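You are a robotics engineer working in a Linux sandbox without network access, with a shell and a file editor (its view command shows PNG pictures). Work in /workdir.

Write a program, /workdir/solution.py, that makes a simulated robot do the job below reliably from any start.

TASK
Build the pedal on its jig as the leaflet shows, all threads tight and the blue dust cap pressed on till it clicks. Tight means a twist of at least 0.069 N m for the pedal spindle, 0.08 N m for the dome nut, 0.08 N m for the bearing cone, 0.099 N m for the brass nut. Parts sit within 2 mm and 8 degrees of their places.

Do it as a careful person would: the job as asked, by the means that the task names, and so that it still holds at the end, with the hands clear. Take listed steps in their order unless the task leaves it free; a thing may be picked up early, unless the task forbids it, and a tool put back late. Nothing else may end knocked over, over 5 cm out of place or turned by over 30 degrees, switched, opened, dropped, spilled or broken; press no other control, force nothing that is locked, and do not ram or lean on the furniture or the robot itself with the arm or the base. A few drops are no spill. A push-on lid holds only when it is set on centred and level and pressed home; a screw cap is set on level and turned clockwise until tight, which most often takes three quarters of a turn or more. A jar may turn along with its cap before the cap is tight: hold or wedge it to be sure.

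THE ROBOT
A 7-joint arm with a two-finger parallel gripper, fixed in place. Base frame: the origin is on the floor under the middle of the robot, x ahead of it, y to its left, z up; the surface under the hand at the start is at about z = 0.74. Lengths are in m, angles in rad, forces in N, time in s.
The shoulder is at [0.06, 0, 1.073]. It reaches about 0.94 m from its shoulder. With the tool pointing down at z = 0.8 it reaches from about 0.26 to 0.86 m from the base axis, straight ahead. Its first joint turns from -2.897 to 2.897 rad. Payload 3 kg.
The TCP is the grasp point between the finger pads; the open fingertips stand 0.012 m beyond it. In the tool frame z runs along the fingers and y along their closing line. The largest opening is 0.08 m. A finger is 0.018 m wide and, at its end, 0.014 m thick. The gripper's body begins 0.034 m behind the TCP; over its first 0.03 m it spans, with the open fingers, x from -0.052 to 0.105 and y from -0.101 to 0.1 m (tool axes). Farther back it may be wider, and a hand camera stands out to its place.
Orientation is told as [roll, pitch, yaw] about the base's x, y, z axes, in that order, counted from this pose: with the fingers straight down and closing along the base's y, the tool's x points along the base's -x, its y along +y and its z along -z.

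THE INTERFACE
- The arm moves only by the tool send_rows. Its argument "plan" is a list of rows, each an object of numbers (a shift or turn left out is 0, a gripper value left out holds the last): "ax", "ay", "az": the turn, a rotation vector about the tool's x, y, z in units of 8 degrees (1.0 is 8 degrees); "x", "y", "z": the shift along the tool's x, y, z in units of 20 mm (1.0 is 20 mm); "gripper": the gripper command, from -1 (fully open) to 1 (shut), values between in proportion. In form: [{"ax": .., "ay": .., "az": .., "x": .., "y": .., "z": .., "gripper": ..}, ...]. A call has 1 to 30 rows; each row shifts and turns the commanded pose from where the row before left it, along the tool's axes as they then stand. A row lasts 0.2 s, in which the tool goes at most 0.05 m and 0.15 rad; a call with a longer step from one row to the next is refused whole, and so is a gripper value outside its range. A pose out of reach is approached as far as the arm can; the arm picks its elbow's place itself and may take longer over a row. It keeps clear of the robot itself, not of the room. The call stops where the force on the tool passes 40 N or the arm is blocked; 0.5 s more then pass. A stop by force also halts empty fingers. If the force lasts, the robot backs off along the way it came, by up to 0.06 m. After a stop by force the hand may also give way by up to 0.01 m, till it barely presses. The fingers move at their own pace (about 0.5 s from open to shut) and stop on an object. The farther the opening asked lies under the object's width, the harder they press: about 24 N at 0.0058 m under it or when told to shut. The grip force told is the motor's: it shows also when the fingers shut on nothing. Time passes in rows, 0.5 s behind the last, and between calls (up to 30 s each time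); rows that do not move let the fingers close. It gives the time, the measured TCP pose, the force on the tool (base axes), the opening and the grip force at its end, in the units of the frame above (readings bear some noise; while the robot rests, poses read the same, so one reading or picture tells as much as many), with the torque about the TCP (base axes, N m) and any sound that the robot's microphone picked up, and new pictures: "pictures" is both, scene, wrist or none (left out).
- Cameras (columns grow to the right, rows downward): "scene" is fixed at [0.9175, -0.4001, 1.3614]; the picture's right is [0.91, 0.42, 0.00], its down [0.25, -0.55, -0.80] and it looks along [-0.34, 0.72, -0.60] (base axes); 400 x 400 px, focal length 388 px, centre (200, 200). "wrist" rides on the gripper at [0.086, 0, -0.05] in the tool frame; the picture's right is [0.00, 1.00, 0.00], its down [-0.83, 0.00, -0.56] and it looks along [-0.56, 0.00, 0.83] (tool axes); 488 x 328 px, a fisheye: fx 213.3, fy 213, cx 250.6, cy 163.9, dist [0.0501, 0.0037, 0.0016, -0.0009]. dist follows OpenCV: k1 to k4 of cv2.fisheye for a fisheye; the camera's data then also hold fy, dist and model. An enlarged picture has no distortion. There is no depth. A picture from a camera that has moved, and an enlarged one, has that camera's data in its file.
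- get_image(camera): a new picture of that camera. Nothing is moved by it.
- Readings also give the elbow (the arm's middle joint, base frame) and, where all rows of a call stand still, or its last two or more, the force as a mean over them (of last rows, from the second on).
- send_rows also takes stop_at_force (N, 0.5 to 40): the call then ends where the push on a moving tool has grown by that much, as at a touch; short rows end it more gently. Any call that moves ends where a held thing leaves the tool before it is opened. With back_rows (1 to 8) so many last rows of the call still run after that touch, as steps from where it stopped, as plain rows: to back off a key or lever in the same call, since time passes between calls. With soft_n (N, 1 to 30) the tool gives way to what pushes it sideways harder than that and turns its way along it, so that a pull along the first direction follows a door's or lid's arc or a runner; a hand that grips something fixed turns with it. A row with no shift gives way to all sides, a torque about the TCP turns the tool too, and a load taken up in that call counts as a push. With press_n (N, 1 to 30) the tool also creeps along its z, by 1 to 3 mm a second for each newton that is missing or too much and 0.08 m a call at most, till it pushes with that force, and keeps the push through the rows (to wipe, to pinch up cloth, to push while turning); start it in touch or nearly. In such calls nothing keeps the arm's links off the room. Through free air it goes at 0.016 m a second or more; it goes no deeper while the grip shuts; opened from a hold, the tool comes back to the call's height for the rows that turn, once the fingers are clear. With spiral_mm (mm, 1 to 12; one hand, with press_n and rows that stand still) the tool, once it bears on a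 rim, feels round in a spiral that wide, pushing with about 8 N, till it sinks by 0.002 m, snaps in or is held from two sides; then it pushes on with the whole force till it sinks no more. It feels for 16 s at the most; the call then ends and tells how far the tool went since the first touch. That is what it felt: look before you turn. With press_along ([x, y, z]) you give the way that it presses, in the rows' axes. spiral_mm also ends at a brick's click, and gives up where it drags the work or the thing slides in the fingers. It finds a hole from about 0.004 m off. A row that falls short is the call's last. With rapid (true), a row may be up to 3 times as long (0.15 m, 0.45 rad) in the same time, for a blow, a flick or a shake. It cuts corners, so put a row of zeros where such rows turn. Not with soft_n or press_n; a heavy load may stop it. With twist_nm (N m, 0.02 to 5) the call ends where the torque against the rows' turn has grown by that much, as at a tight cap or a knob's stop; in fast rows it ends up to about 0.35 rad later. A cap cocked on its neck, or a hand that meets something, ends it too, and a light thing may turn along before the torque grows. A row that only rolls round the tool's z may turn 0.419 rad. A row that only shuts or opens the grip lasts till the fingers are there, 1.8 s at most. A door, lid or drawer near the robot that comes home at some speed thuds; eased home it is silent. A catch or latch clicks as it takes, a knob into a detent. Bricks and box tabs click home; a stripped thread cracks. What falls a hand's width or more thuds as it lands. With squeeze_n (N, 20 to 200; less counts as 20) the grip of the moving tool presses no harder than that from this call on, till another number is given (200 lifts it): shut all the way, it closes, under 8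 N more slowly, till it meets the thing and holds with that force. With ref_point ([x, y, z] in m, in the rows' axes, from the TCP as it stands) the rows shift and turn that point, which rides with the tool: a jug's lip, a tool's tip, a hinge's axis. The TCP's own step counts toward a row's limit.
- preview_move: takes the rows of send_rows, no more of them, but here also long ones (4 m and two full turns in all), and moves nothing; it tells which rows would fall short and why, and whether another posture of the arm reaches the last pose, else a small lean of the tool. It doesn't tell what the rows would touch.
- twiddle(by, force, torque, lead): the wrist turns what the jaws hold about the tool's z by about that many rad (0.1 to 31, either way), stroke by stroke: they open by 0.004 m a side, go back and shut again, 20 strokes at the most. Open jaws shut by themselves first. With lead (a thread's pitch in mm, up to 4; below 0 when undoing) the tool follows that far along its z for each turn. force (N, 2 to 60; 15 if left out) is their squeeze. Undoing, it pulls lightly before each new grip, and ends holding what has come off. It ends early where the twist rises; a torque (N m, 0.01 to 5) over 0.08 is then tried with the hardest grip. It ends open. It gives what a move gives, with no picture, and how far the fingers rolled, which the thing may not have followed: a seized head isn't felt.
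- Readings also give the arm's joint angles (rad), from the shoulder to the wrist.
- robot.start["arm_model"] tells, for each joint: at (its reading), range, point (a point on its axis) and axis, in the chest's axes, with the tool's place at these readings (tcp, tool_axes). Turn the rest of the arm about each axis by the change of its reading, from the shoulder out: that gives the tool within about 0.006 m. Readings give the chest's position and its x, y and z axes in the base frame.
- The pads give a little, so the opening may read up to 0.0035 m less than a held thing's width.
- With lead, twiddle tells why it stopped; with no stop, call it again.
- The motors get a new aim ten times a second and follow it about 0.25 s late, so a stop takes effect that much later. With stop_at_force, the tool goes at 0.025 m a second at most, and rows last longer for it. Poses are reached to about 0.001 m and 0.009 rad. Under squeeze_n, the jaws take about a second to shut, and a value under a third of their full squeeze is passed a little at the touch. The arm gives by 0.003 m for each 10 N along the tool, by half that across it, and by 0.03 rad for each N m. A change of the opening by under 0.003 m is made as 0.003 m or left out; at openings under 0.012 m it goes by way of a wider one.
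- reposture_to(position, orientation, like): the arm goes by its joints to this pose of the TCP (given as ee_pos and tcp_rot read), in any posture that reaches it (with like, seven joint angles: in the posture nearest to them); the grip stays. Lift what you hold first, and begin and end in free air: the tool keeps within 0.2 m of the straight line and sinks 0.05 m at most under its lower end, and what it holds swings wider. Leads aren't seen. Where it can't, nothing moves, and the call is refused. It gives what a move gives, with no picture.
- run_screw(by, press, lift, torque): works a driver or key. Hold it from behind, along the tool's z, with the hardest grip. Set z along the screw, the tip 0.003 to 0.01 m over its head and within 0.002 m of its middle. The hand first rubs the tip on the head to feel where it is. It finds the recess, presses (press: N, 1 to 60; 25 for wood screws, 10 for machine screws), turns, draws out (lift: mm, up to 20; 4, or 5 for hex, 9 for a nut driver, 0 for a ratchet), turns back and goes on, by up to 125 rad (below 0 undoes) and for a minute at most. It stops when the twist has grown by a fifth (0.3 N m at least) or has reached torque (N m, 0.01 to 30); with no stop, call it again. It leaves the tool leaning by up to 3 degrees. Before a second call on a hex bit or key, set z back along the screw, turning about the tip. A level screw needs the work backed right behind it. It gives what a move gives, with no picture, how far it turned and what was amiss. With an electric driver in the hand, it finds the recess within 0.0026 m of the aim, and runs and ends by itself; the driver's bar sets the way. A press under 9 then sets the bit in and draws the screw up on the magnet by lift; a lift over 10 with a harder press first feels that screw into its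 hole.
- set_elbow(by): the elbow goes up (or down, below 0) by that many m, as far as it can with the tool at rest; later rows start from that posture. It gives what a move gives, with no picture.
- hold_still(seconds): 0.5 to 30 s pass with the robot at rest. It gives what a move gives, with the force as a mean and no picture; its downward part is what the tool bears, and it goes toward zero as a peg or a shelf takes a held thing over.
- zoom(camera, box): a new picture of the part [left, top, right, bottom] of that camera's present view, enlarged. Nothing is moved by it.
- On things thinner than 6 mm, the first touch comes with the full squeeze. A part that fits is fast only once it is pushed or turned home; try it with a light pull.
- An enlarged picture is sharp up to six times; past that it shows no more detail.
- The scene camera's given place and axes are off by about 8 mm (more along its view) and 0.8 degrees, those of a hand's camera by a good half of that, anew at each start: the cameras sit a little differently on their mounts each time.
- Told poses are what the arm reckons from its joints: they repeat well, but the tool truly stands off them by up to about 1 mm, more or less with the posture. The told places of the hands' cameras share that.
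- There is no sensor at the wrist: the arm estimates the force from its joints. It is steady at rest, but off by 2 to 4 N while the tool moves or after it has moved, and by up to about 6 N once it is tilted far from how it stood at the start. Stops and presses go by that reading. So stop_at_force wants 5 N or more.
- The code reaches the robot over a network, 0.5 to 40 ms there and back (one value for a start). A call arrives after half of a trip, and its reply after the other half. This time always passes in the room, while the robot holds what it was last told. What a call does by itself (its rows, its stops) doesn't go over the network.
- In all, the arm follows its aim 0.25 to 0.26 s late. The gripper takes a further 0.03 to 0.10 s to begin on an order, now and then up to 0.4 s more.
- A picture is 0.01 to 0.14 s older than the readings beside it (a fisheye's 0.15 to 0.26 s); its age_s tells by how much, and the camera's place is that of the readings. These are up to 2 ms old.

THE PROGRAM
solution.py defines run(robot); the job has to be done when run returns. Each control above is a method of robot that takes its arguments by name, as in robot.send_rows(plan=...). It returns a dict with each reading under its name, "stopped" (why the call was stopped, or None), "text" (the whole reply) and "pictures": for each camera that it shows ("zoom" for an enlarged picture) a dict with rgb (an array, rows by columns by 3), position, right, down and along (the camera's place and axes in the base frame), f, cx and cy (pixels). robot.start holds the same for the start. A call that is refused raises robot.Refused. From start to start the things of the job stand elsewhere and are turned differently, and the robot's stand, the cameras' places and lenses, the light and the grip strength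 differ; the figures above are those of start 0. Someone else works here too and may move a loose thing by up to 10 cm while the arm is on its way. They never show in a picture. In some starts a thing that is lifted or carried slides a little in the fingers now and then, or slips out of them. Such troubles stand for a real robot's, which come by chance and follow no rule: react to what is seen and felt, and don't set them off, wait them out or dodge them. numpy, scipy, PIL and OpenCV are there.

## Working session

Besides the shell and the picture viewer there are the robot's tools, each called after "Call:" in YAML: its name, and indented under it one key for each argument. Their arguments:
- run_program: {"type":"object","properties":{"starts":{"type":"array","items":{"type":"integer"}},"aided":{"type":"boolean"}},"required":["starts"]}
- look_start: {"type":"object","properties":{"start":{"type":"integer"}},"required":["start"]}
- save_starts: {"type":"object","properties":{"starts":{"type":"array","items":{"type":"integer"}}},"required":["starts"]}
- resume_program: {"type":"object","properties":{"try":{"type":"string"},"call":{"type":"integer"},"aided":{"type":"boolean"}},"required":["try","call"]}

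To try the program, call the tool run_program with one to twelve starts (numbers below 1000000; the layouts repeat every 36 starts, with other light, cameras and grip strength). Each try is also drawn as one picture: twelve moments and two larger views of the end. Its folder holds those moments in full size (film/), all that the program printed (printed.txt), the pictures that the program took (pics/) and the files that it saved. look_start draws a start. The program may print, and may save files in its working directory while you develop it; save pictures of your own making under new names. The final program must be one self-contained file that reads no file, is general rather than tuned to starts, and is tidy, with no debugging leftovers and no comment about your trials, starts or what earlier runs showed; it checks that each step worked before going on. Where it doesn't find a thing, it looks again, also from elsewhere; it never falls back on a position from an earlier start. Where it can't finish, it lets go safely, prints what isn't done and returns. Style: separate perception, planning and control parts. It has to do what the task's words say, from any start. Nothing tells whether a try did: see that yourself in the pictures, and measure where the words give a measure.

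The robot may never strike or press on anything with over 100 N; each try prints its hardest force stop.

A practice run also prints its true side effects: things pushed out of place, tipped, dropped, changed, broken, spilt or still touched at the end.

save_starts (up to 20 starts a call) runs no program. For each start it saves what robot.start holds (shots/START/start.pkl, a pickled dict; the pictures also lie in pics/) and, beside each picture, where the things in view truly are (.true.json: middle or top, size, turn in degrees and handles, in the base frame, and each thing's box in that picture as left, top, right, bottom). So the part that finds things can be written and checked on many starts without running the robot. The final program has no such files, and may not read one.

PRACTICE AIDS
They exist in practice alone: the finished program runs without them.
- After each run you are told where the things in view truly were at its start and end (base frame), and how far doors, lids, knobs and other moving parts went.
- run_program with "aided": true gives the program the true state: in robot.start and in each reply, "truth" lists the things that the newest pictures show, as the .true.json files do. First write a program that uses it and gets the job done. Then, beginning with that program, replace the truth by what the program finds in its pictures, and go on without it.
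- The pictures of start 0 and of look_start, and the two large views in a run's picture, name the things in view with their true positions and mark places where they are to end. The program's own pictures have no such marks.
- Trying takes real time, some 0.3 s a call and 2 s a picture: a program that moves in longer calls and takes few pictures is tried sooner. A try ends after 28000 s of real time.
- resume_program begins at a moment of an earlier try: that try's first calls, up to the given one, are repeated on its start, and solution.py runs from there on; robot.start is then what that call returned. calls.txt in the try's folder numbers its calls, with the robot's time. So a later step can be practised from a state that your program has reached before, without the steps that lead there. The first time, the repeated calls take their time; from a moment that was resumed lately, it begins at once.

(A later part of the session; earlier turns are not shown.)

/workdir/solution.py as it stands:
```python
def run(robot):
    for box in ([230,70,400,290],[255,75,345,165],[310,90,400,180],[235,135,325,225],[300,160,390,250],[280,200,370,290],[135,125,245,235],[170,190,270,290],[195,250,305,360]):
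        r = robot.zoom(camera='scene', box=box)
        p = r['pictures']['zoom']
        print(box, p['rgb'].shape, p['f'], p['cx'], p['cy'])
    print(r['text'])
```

View /workdir/m.png

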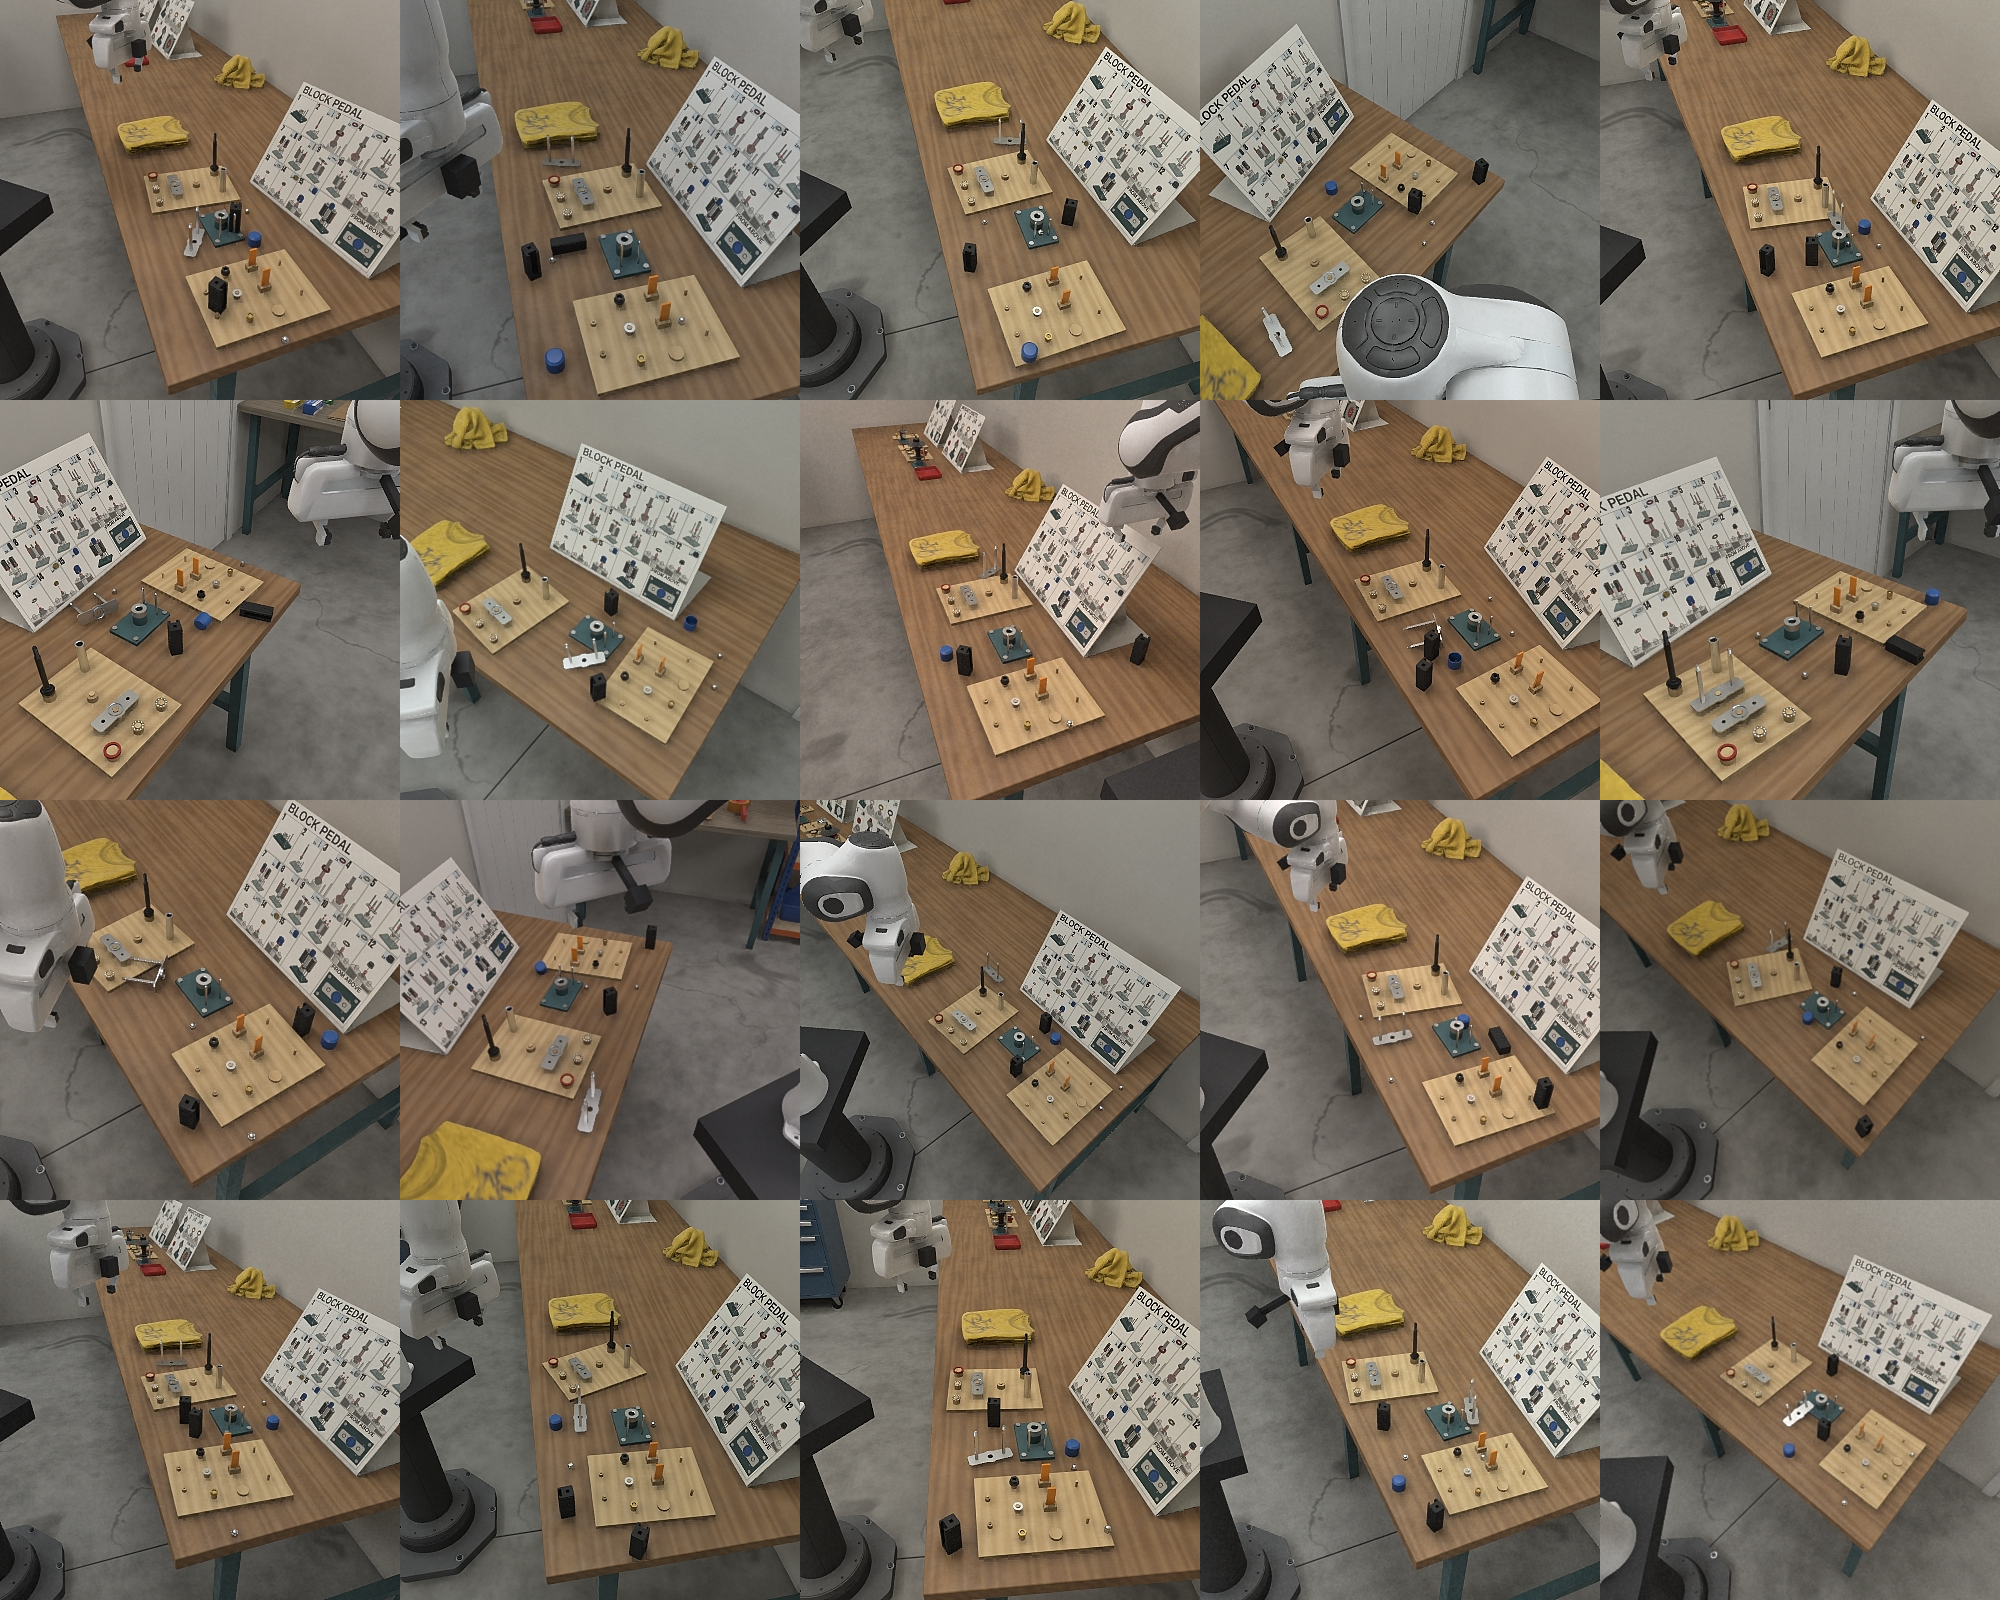

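View /workdir/m2.png

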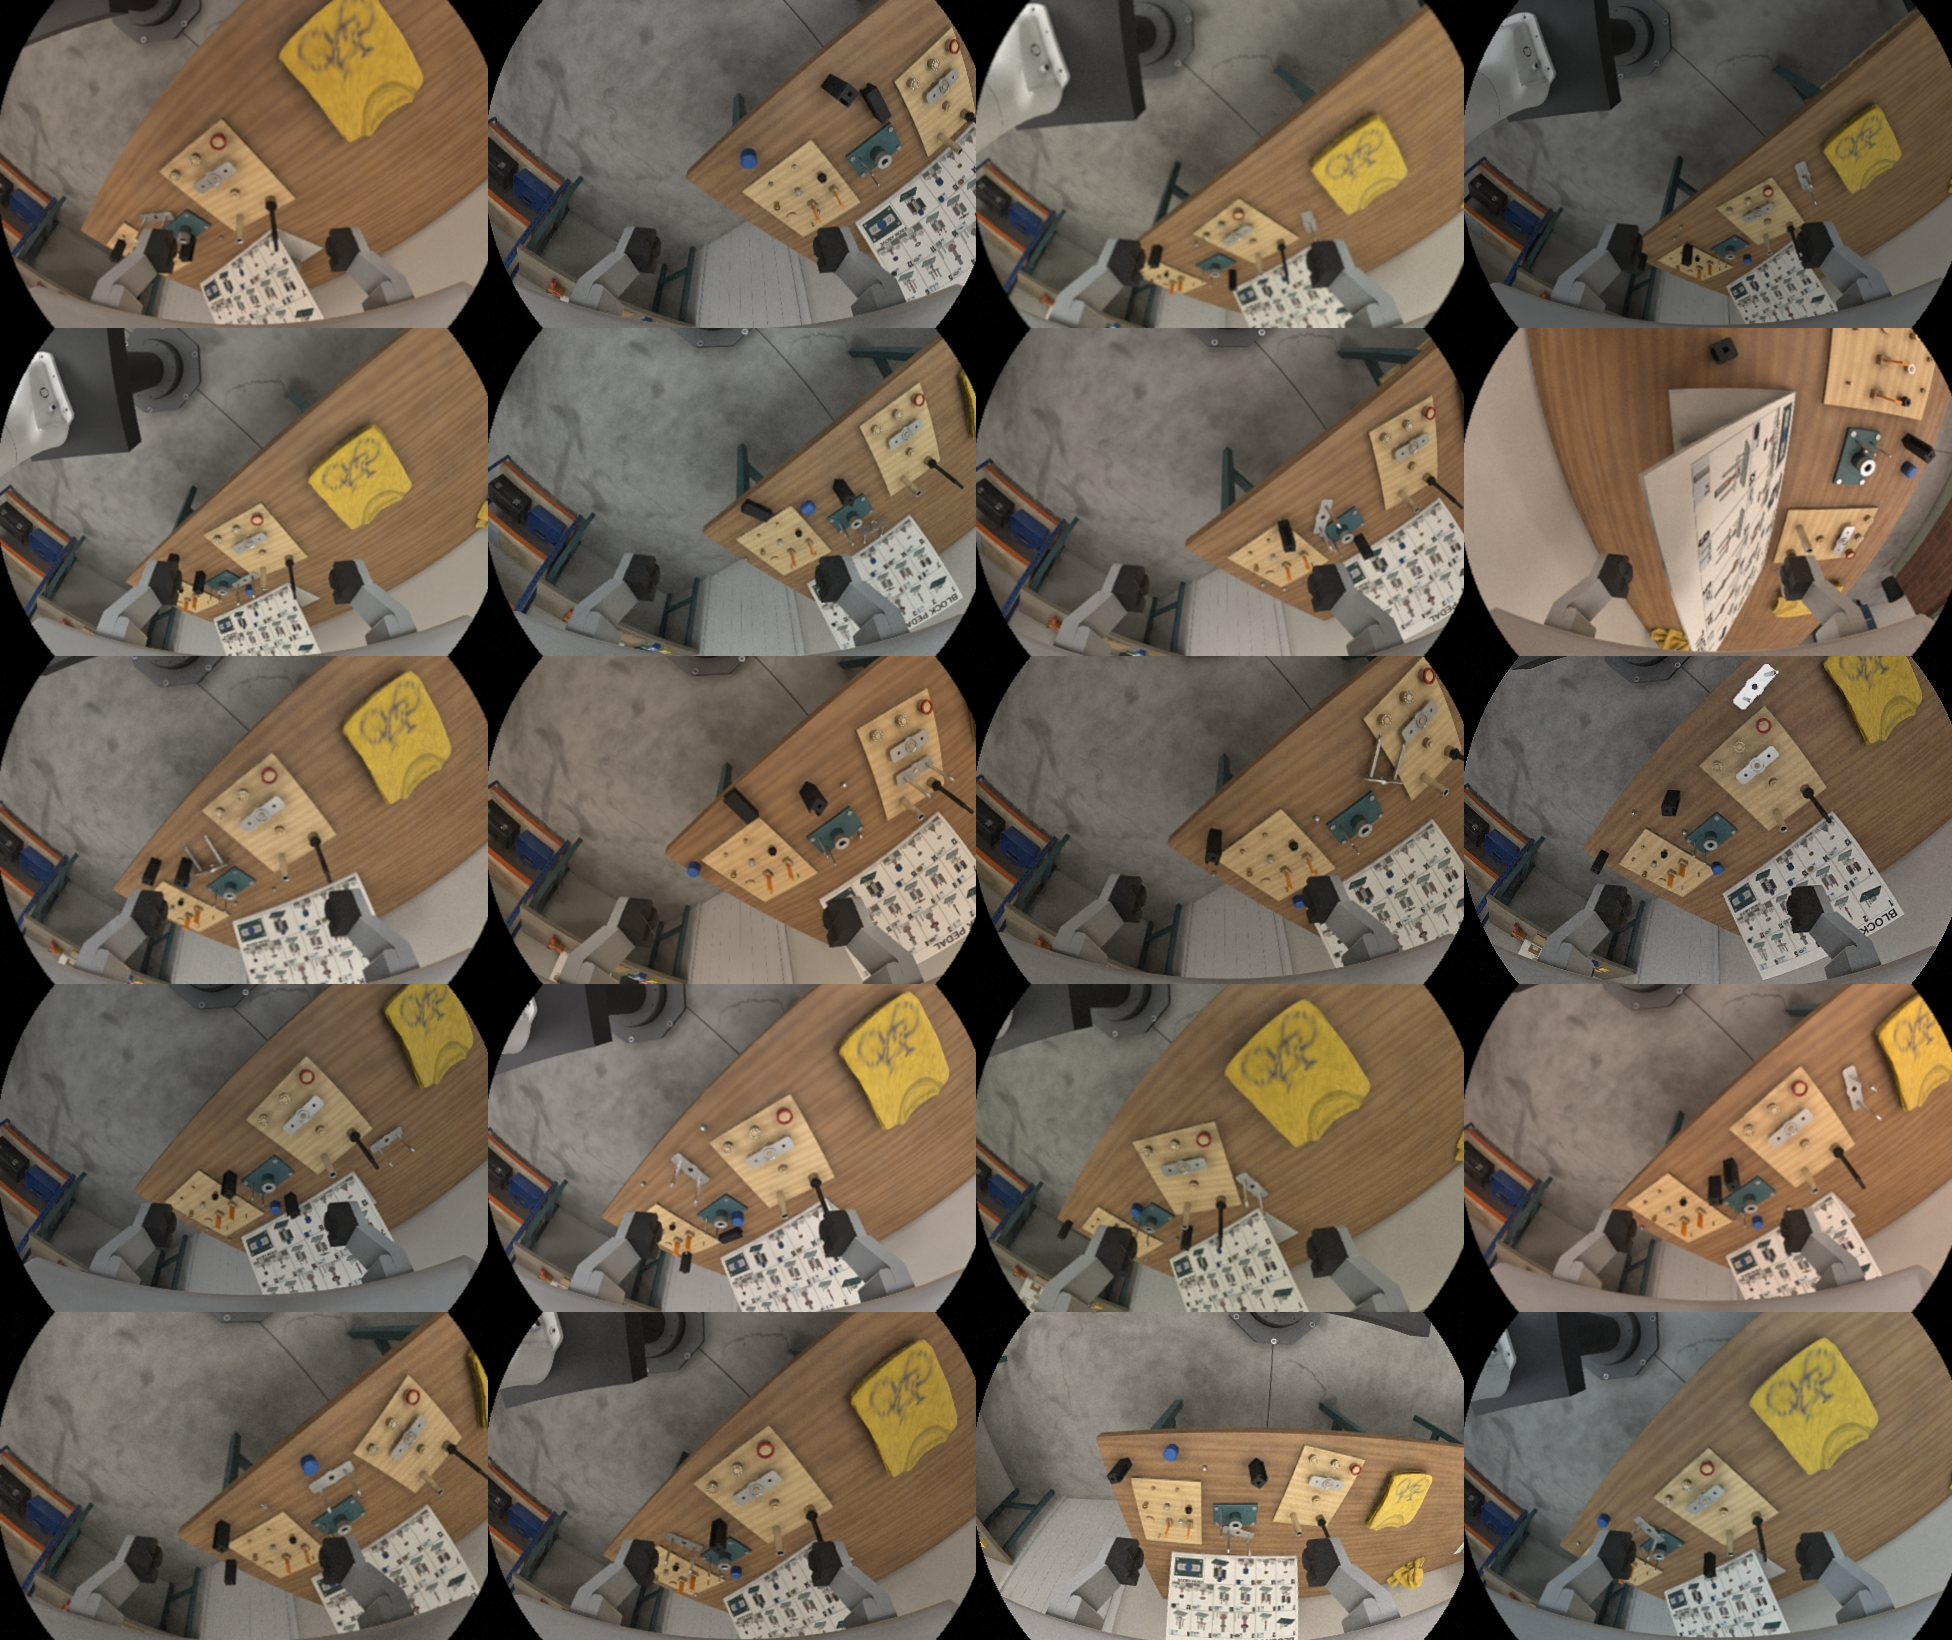

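```bash
mkdir -p /workdir/dev; cd /workdir
cat > dev/base.py <<'E'
import math, time, os, pickle
import numpy as np, cv2
from scipy.spatial.transform import Rotation as Rot
R0=np.diag([-1.,1.,-1.])
def rpy2R(r): return Rot.from_euler('xyz',r).as_matrix()@R0
def R2rpy(R): return Rot.from_matrix(R@R0).as_euler('xyz')
def Rz(a): return Rot.from_euler('z',a).as_matrix()
def toolR(yaw,pitch=0.,roll=0.):
    # pitch>0: fingers lean away from the camera side (outward)
    return rpy2R([roll,-pitch,yaw])
class Arm:
    def __init__(s,robot):
        s.r=robot; s.upd(robot.start)
        p=robot.start['pictures'].get('wrist') if robot.start.get('pictures') else None
        if p is None or 'dist' not in p:
            p=robot.get_image(camera='wrist')['pictures']['wrist']
        s.fish=p
        s.camp=s.R.T@(np.array(p['position'])-s.p)
        s.camR=s.R.T@np.array([p['right'],p['down'],p['along']]).T
        s.log=[]
    def upd(s,o):
        s.o=o; s.p=np.array(o['ee_pos']); s.R=rpy2R(o['tcp_rot']); return o
    def rows(s,p,R,step=0.04,ang=0.13,grip=None):
        dp=np.array(p)-s.p; rv=Rot.from_matrix(s.R.T@R).as_rotvec()
        n=max(1,int(math.ceil(max(np.linalg.norm(dp)/step,np.linalg.norm(rv)/ang))))
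        rows=[];Rc=s.R.copy()
        for i in range(n):
            d=Rc.T@dp/n/0.02; a=rv/n/math.radians(8)
            row=dict(x=d[0],y=d[1],z=d[2],ax=a[0],ay=a[1],az=a[2])
            row={k:float(v) for k,v in row.items()}
            if grip is not None: row['gripper']=grip
            rows.append(row); Rc=Rc@Rot.from_rotvec(rv/n).as_matrix()
        return rows
    def go(s,p,R=None,step=0.04,ang=0.13,grip=None,**kw):
        R=s.R if R is None else R
        while True:
            rows=s.rows(p,R,step,ang,grip)
            o=s.upd(s.r.send_rows(plan=rows[:30],**kw))
            if o['stopped']: print('STOP',o['stopped']); break
            if len(rows)<=30: break
        return o
    def send(s,rows,**kw): return s.upd(s.r.send_rows(plan=rows,**kw))
    def grip(s,w,**kw):
        return s.send([dict(gripper=float(np.clip(1-w/0.04,-1,1)))],**kw)
    def pix(s,X):
        Xc=s.camR.T@(s.R.T@(np.array(X)-s.p)-s.camp)
        r=math.hypot(Xc[0],Xc[1]); th=math.atan2(r,Xc[2]); k=s.fish['dist']
        td=th*(1+k[0]*th**2+k[1]*th**4+k[2]*th**6+k[3]*th**8)
        return s.fish['cx']+s.fish['f']*td*Xc[0]/max(r,1e-9), s.fish['cy']+s.fish['fy']*td*Xc[1]/max(r,1e-9), np.linalg.norm(Xc)
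    def zoom(s,X,half,tag=''):
        u,v,d=s.pix(X); h=s.fish['f']*math.atan(half/d)
        box=[max(0,u-h),max(0,v-h),min(488,u+h),min(328,v+h)]
        o=s.r.zoom(camera='wrist',box=[float(b) for b in box])
        p=o['pictures']['zoom']; s.log.append((tag,p,s.p.copy(),s.R.copy(),box,o.get('truth')))
        return o
    def view(s,X,dist,yaw,elev):
        # put the camera so that it looks at X from dist, elevation elev (90 deg = from above)
        R=toolR(yaw,math.radians(90-34.25)-elev)
        along=R@s.camR[:,2]
        return np.array(X)-along*dist-R@s.camp,R
    def save(s,name='log.pkl'): pickle.dump(s.log,open(name,'wb'))
def brief(o):
    return {k:o[k] for k in ('time','ee_pos','tcp_rot','contact_force','ft_torque','opening','gripper_force','stopped') if k in o}
E
cat > dev/e1.py <<'E'
def run(robot):
    print(os.getcwd(), os.listdir('.'), os.cpu_count())
    a=Arm(robot); t=time.time()
    print(a.camp,a.camR)
    o=a.go([0.55,0.2,1.05],toolR(math.radians(45)),pictures='both'); print(o['text'],time.time()-t)
    o=a.go([0.62,0.25,1.03],toolR(math.radians(45),math.radians(25)),pictures='both'); print(o['text'],time.time()-t)
    o=robot.zoom(camera='wrist',box=[150,60,350,260]); print(o['text'],time.time()-t,{k:(v if k!='rgb' else v.shape) for k,v in o['pictures']['zoom'].items()})
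    o=robot.zoom(camera='wrist',box=[100,100,160,140]); print(o['text'],time.time()-t,{k:(v if k!='rgb' else v.shape) for k,v in o['pictures']['zoom'].items()})
    print(o.keys())
E
cat dev/base.py dev/e1.py > solution.py
```

```text
(no output)
```

Call:
run_program:
  starts: [0]
  aided: true

```text
start 0: the program ran to its end; ended at 5 s after 4 calls; force stops 0; side effects: none; picture: runs/003_start0/film.png
truly, at the start (base frame, m): red seal ring middle [0.394, 0.386, 0.766], turned -51.0 degrees; ball cage middle [0.432, 0.339, 0.764], turned -51.0 degrees; ball cage middle [0.47, 0.292, 0.764], turned -51.0 degrees; rod plate middle [0.611, 0.206, 0.783], turned 101.0 degrees; pedal barrel middle [0.594, 0.418, 0.785], turned -51.0 degrees; rubber block middle [0.733, 0.054, 0.785], turned -12.0 degrees; amber reflector middle [0.759, 0.177, 0.779], turned -45.0 degrees; rubber block middle [0.68, 0.284, 0.785], turned 104.0 degrees; amber reflector middle [0.8, 0.136, 0.779], turned -45.0 degrees; cup plate middle [0.473, 0.372, 0.767], turned -51.0 degrees; cone washer middle [0.758, 0.093, 0.763], turned -45.0 degrees; pedal spindle middle [0.541, 0.484, 0.816], turned -51.0 degrees; dome nut middle [0.869, 0.043, 0.746], turned 23.0 degrees; bearing cone middle [0.717, 0.134, 0.766], turned -45.0 degrees; brass nut middle [0.799, 0.052, 0.763], turned -45.0 degrees; blue dust cap middle [0.737, 0.265, 0.754], turned 114.0 degrees
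truly, at the end (base frame, m): red seal ring middle [0.394, 0.386, 0.766], turned -51.0 degrees; ball cage middle [0.432, 0.339, 0.764], turned -51.0 degrees; ball cage middle [0.47, 0.292, 0.764], turned -51.0 degrees; rod plate middle [0.611, 0.206, 0.783], turned 101.0 degrees; pedal barrel middle [0.594, 0.418, 0.785], turned -51.0 degrees; rubber block middle [0.733, 0.054, 0.785], turned -12.0 degrees; amber reflector middle [0.759, 0.177, 0.779], turned -45.0 degrees; rubber block middle [0.68, 0.284, 0.785], turned 104.0 degrees; amber reflector middle [0.8, 0.136, 0.779], turned -45.0 degrees; cup plate middle [0.473, 0.372, 0.767], turned -51.0 degrees; cone washer middle [0.758, 0.093, 0.763], turned -45.0 degrees; pedal spindle middle [0.541, 0.484, 0.816], turned -51.0 degrees; dome nut middle [0.684, 0.366, 0.746], turned 118.0 degrees; dome nut middle [0.869, 0.043, 0.746], turned 23.0 degrees; bearing cone middle [0.717, 0.134, 0.766], turned -45.0 degrees; brass nut middle [0.799, 0.052, 0.763], turned -45.0 degrees
/workdir/runs/003_start0 ['.link', 'solution.py', 'printed.txt', 'pics'] 2
[ 0.0877  0.0007 -0.0507] [[-7.000e-04 -8.266e-01 -5.628e-01]
 [ 1.000e+00 -3.000e-04 -8.000e-04]
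 [ 5.000e-04 -5.628e-01  8.266e-01]]
time: 3.1
ee_pos: [0.5495, 0.2009, 1.05]
tcp_rot: [-0.002, 0.004, 0.785]
contact_force: [1.0, 0.3, -0.8]
ft_torque: [-0.12, 0.38, 0.0]
opening: 0.0801
gripper_force: 0.0
joint angles: [0.726, -0.033, -0.332, 2.162, -0.017, 1.014, -0.384]
elbow: [0.1282, 0.0249, 1.391]
joints allow a turn about the tool's z of: [2.443, -3.142]
chest position: [0.0, 0.0, 1.0727]
chest axes: [[1.0, 0.0, 0.0], [0.0, 1.0, 0.0], [0.0, 0.0, 1.0]] 4.152247667312622
time: 4.5
ee_pos: [0.62, 0.2497, 1.0308]
tcp_rot: [0.003, -0.438, 0.789]
contact_force: [-0.8, -1.8, 1.0]
ft_torque: [0.0, 0.07, 0.08]
opening: 0.0801
gripper_force: 0.1
joint angles: [0.705, 0.094, -0.297, 2.197, 0.414, 0.476, -0.707]
elbow: [0.1581, 0.0518, 1.3801]
joints allow a turn about the tool's z of: [2.793, -2.967]
chest position: [0.0, -0.0001, 1.0727]
chest axes: [[1.0, 0.0, 0.0], [0.0, 1.0, 0.0001], [0.0, -0.0001, 1.0]] 6.803901433944702
2.12 times; it has an f, cx and cy of its own 7.376366853713989 {'position': array([0.549 , 0.1786, 1.0398]), 'right': array([-0.71  ,  0.7042,  0.0017]), 'down': array([0.3602, 0.3612, 0.8601]), 'along': array([ 0.6051,  0.6113, -0.5101]), 'f': 452.4, 'cx': 245.5, 'cy': 254.7, 'age_s': 0.221, 'rgb': (488, 488, 3)}
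5.72 times; it has an f, cx and cy of its own 7.936941146850586 {'position': array([0.549 , 0.1788, 1.0398]), 'right': array([-0.71  ,  0.7042,  0.0016]), 'down': array([0.3601, 0.3613, 0.8601]), 'along': array([ 0.6051,  0.6113, -0.5101]), 'f': 1220.6, 'cx': 1036.4, 'cy': 536.6, 'age_s': 0.237, 'rgb': (488, 488, 3)}
dict_keys(['stopped', 'text', '5.72 times; it has an f, cx and cy of its own', 'truth', 'pictures'])
```

```bash
cd /workdir; ls runs/003_start0/pics; cat runs/003_start0/calls.txt | cut -c1-200; cat > dev/mont.py <<'E'
import sys,glob
from PIL import Image, ImageDraw
def mont(files,out='/workdir/m.png',cols=4,size=488):
    n=len(files); cols=min(cols,n); rows=(n+cols-1)//cols
    ims=[Image.open(f).convert('RGB') if isinstance(f,str) else Image.fromarray(f) for f in files]
    h=max(int(size*i.height/i.width) for i in ims)
    W=Image.new('RGB',(cols*size,rows*h))
    for i,(im,f) in enumerate(zip(ims,files)):
        im=im.resize((size,int(size*im.height/im.width)),Image.LANCZOS)
        ImageDraw.Draw(im).text((3,3),f.split('/')[-1] if isinstance(f,str) else str(i),fill=(255,255,0))
        W.paste(im,((i%cols)*size,(i//cols)*h))
    W.save(out)
if __name__=='__main__':
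    cols,size=int(sys.argv[1]),int(sys.argv[2]); mont(sys.argv[3:],cols=cols,size=size)
E
python3 dev/mont.py 3 488 runs/003_start0/pics/00[1-4]*.png
```

```text
000_scene.json
000_scene.png
000_wrist.json
000_wrist.png
001_scene.json
001_scene.png
001_wrist.json
001_wrist.png
002_scene.json
002_scene.png
002_wrist.json
002_wrist.png
003_zoom.json
003_zoom.png
004_zoom.json
004_zoom.png
1 3.1 s send_rows
2 4.5 s send_rows
3 4.5 s zoom
4 4.6 s zoom
```

View /workdir/m.png

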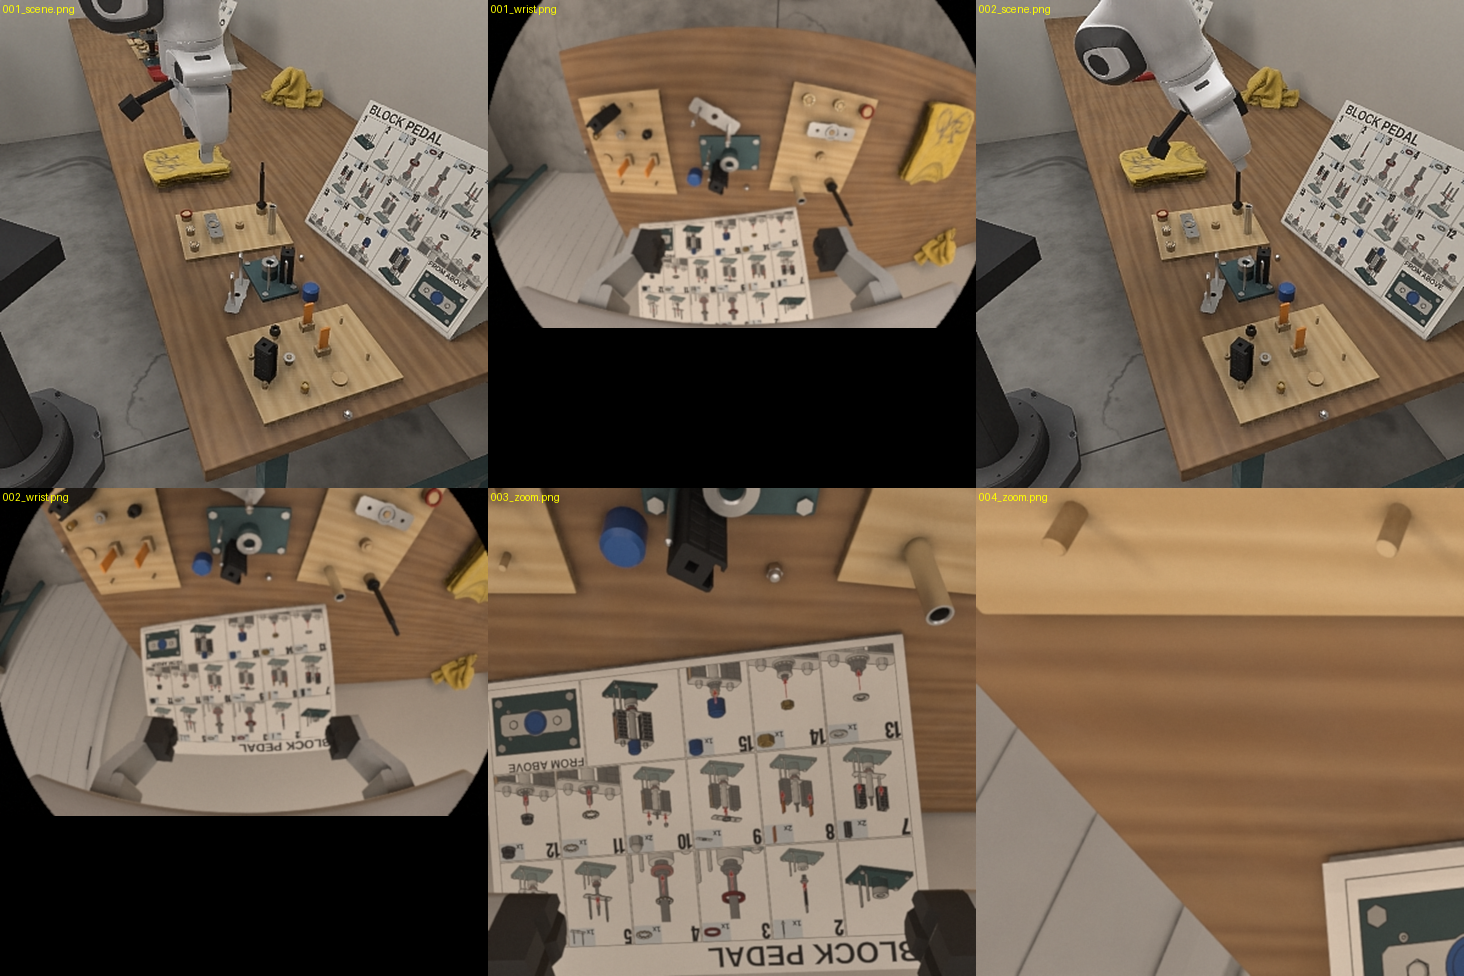

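```bash
cd /workdir; cat > dev/e2.py <<'E'
def run(robot):
    a=Arm(robot); t=time.time()
    o=a.go([0.55,0.2,1.05],toolR(math.radians(45)))
    o=a.go([0.66,0.29,1.05],toolR(math.radians(45),math.radians(35)),pictures='wrist')
    for v in (70,130,190):
        for u in (120,180,240,300):
            o=robot.zoom(camera='wrist',box=[u,v,u+70,v+70])
E
cat dev/base.py dev/e2.py > solution.py
```

```text
(no output)
```

Call:
run_program:
  starts: [0]

```text
start 0: the program ran to its end; ended at 6 s after 14 calls; force stops 0; side effects: none; picture: runs/004_start0/film.png
truly, at the start (base frame, m): red seal ring middle [0.394, 0.386, 0.766], turned -51.0 degrees; ball cage middle [0.432, 0.339, 0.764], turned -51.0 degrees; ball cage middle [0.47, 0.292, 0.764], turned -51.0 degrees; rod plate middle [0.611, 0.206, 0.783], turned 101.0 degrees; pedal barrel middle [0.594, 0.418, 0.785], turned -51.0 degrees; rubber block middle [0.733, 0.054, 0.785], turned -12.0 degrees; amber reflector middle [0.759, 0.177, 0.779], turned -45.0 degrees; rubber block middle [0.68, 0.284, 0.785], turned 104.0 degrees; amber reflector middle [0.8, 0.136, 0.779], turned -45.0 degrees; cup plate middle [0.473, 0.372, 0.767], turned -51.0 degrees; cone washer middle [0.758, 0.093, 0.763], turned -45.0 degrees; pedal spindle middle [0.541, 0.484, 0.816], turned -51.0 degrees; dome nut middle [0.869, 0.043, 0.746], turned 23.0 degrees; bearing cone middle [0.717, 0.134, 0.766], turned -45.0 degrees; brass nut middle [0.799, 0.052, 0.763], turned -45.0 degrees; blue dust cap middle [0.737, 0.265, 0.754], turned 114.0 degrees
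truly, at the end (base frame, m): red seal ring middle [0.394, 0.386, 0.766], turned -51.0 degrees; rod plate middle [0.611, 0.206, 0.783], turned 101.0 degrees; pedal barrel middle [0.594, 0.418, 0.785], turned -51.0 degrees; rubber block middle [0.733, 0.054, 0.785], turned -12.0 degrees; amber reflector middle [0.759, 0.177, 0.779], turned -45.0 degrees; rubber block middle [0.68, 0.284, 0.785], turned 104.0 degrees; amber reflector middle [0.8, 0.136, 0.779], turned -45.0 degrees; cup plate middle [0.473, 0.372, 0.767], turned -51.0 degrees; cone washer middle [0.758, 0.093, 0.763], turned -45.0 degrees; pedal spindle middle [0.541, 0.484, 0.816], turned -51.0 degrees; dome nut middle [0.684, 0.366, 0.746], turned 118.0 degrees; dome nut middle [0.869, 0.043, 0.746], turned 23.0 degrees; bearing cone middle [0.717, 0.134, 0.766], turned -45.0 degrees; brass nut middle [0.799, 0.052, 0.763], turned -45.0 degrees; blue dust cap middle [0.737, 0.265, 0.754], turned 114.0 degrees; pedal leaflet middle [0.871, 0.457, 0.873], turned -35.0 degrees
```

```bash
cd /workdir; python3 - <<'E'
import glob,json,cv2,numpy as np
d=sorted(glob.glob('runs/*_start0'))[-1]
W=None
F=1500
out=np.zeros((1600,2300,3),np.uint8)
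for f in sorted(glob.glob(d+'/pics/*zoom.png')):
    j=json.load(open(f[:-3]+'json')); im=cv2.imread(f)
    s=F/j['f']
    M=np.array([[s,0,1150-s*j['cx']],[0,s,800-s*j['cy']]])
    w=cv2.warpAffine(im,M,out.shape[1::-1],flags=cv2.INTER_CUBIC); m=cv2.warpAffine(np.ones(im.shape[:2],np.uint8),M,out.shape[1::-1])
    m=cv2.erode(m,np.ones((7,7)))
    out[m>0]=w[m>0]
out=out[::-1,::-1]
ys,xs=np.nonzero(out.sum(2)); out=out[ys.min():ys.max(),xs.min():xs.max()]
cv2.imwrite('m.png',out); print(out.shape)
E
```

```text
(1599, 2080, 3)
```

View /workdir/m.png

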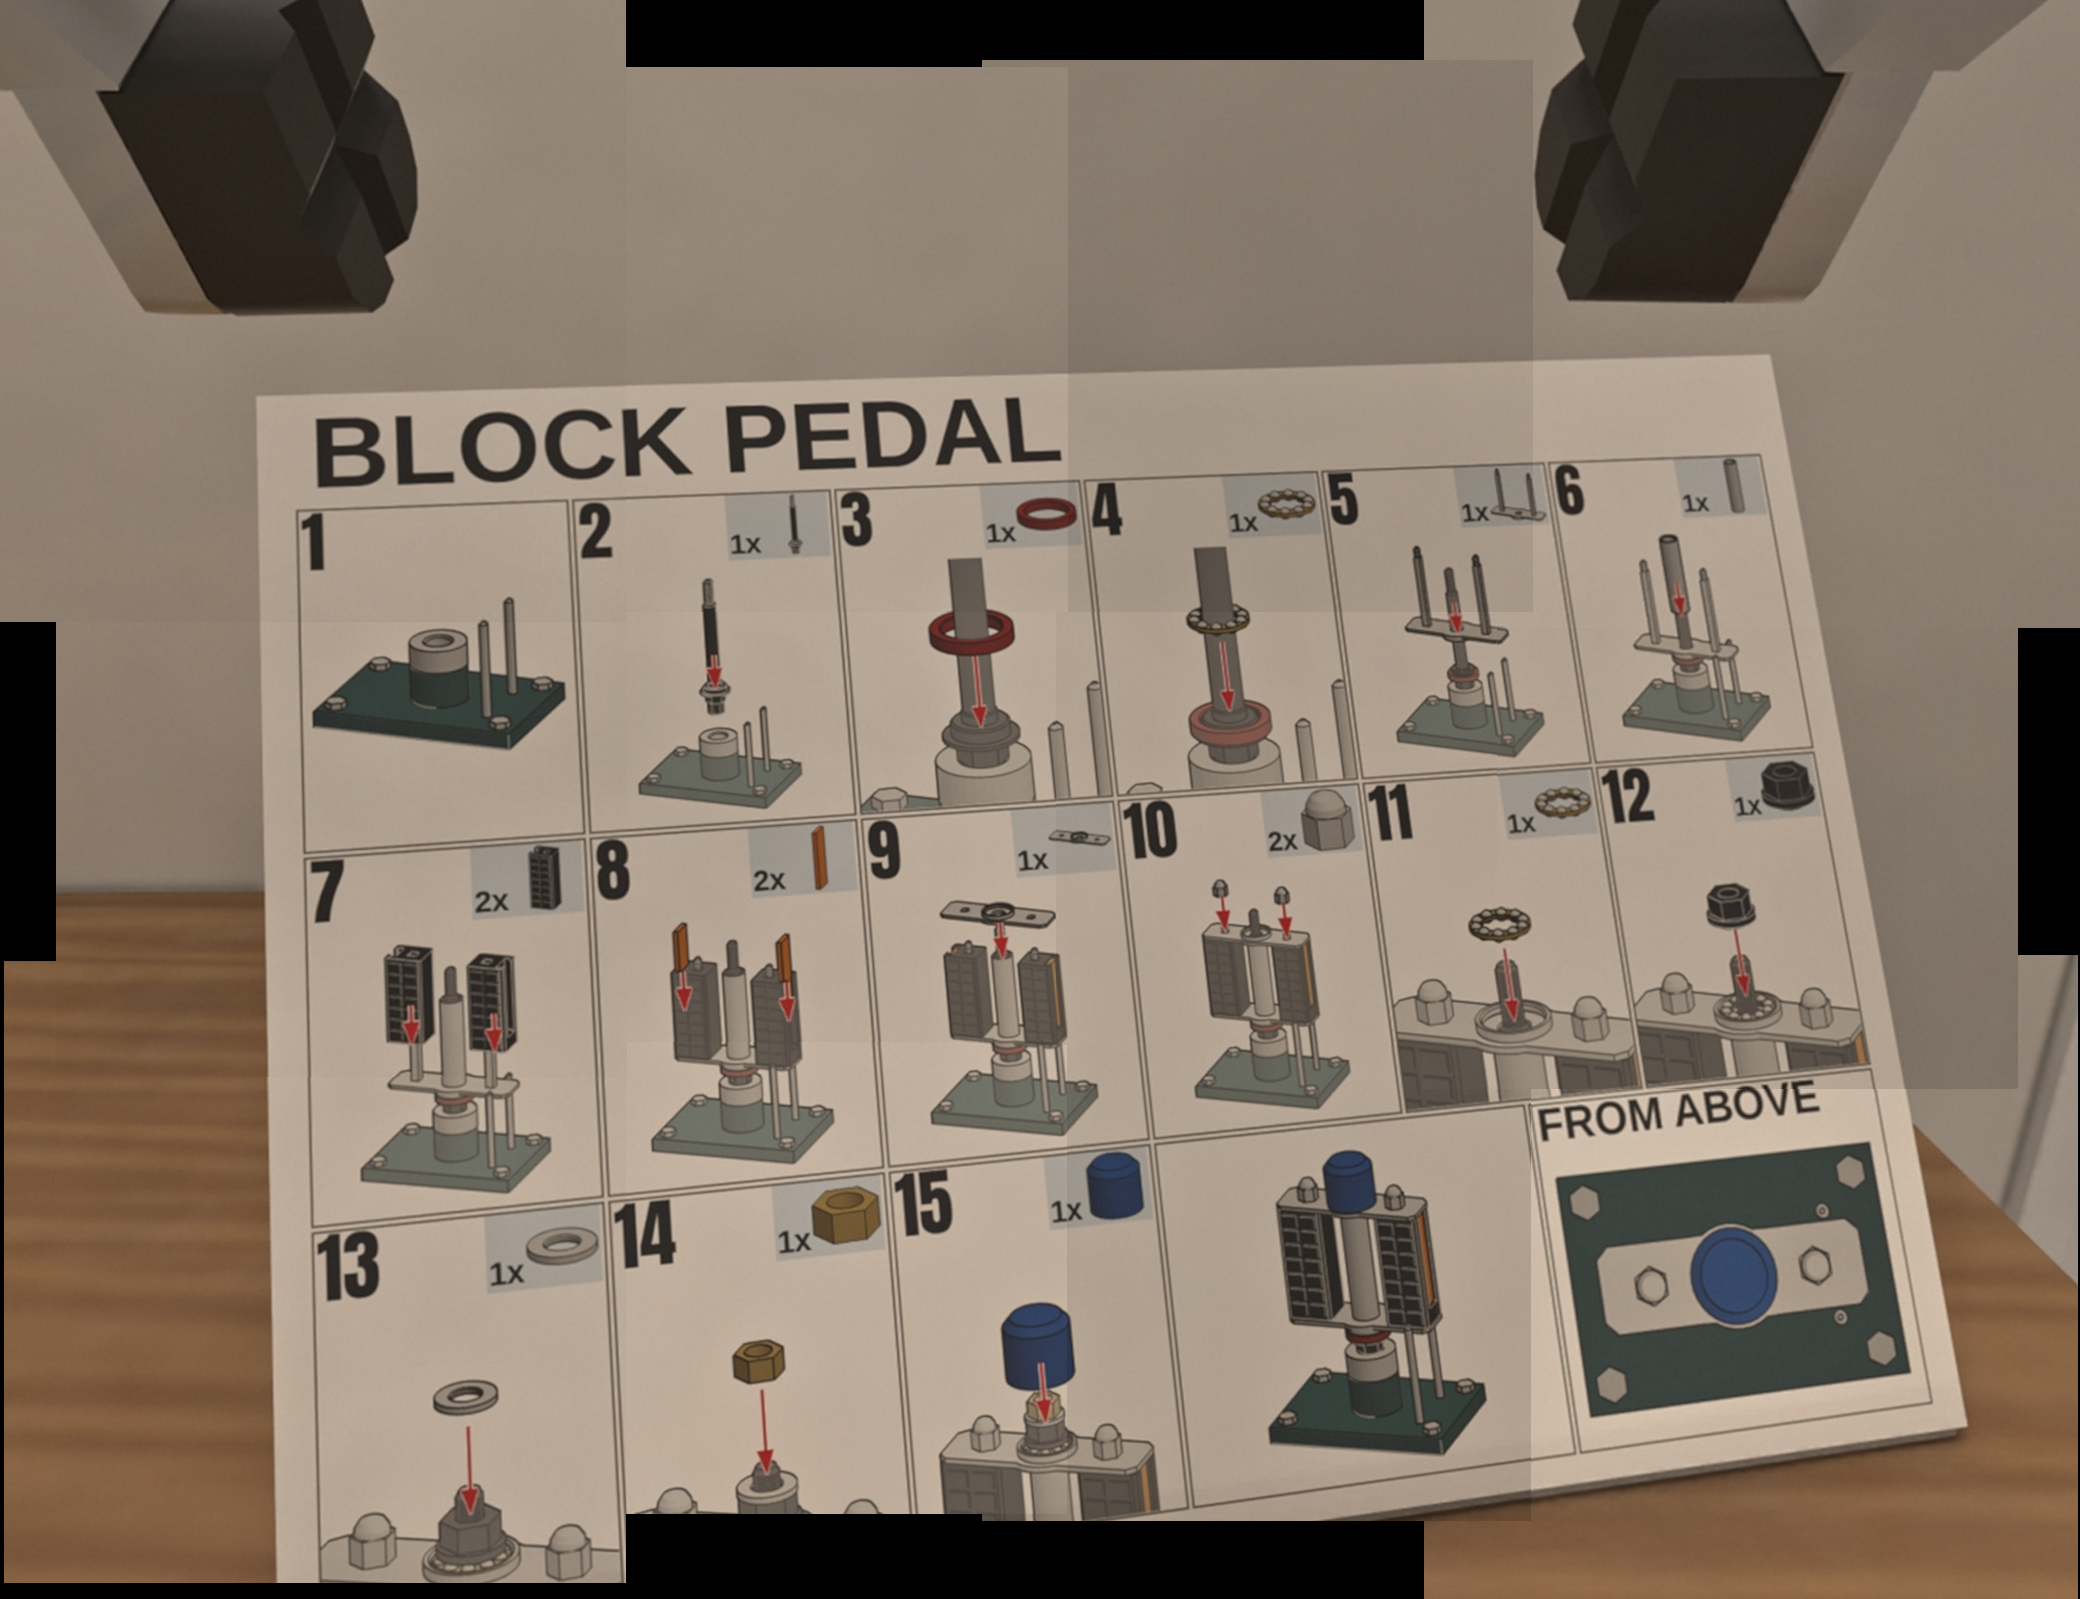

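```bash
cd /workdir
cat > dev/e3.py <<'E'
import json
def run(robot):
    a=Arm(robot); t=time.time()
    th=json.load(open('/workdir/shots/17/pics/000_scene.true.json'))['things']
    T=[(x['name'],np.array(x['centre']),max(x['size'])) for x in th]
    J=np.array([0.565,0.345,0.77])
    T.append(('jig',J,0.11))
    groups=[np.array([0.33,0.40,0.77]),np.array([0.43,0.48,0.79]),J,np.array([0.67,0.2,0.77])]
    a.go([0.4,0.3,1.0],toolR(math.radians(45)))
    for w in (0.08,0.05,0.02,0.0):
        a.grip(w); a.upd(robot.hold_still(seconds=0.5))
        for sy in ((-1,1) if w>0.03 else (0,)):
            a.zoom(a.p+a.R@np.array([0,sy*(w/2+0.006),-0.004]),0.024,('finger',a.o['opening'],sy))
    a.grip(0.08)
    for gi,g in enumerate(groups):
        for yaw in (-45,0,45,90,135):
            y=math.radians(yaw); R=toolR(y)
            cam=np.array([g[0]-0.15*math.cos(y),g[1]-0.15*math.sin(y),0.965])
            a.go(cam-R@a.camp,R,pictures='wrist'); a.log.append((('fish',gi,yaw),a.o['pictures']['wrist'],a.p.copy(),a.R.copy(),None,None))
            for n,c,s in T:
                if np.argmin([np.linalg.norm((c-q)[:2]) for q in groups])==gi:
                    try: a.zoom(c,max(0.03,s*0.62),(n,gi,yaw,tuple(c)))
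                    except robot.Refused as e: print(n,e)
    a.save()
E
cat dev/base.py dev/e3.py > solution.py
```

```text
(no output)
```

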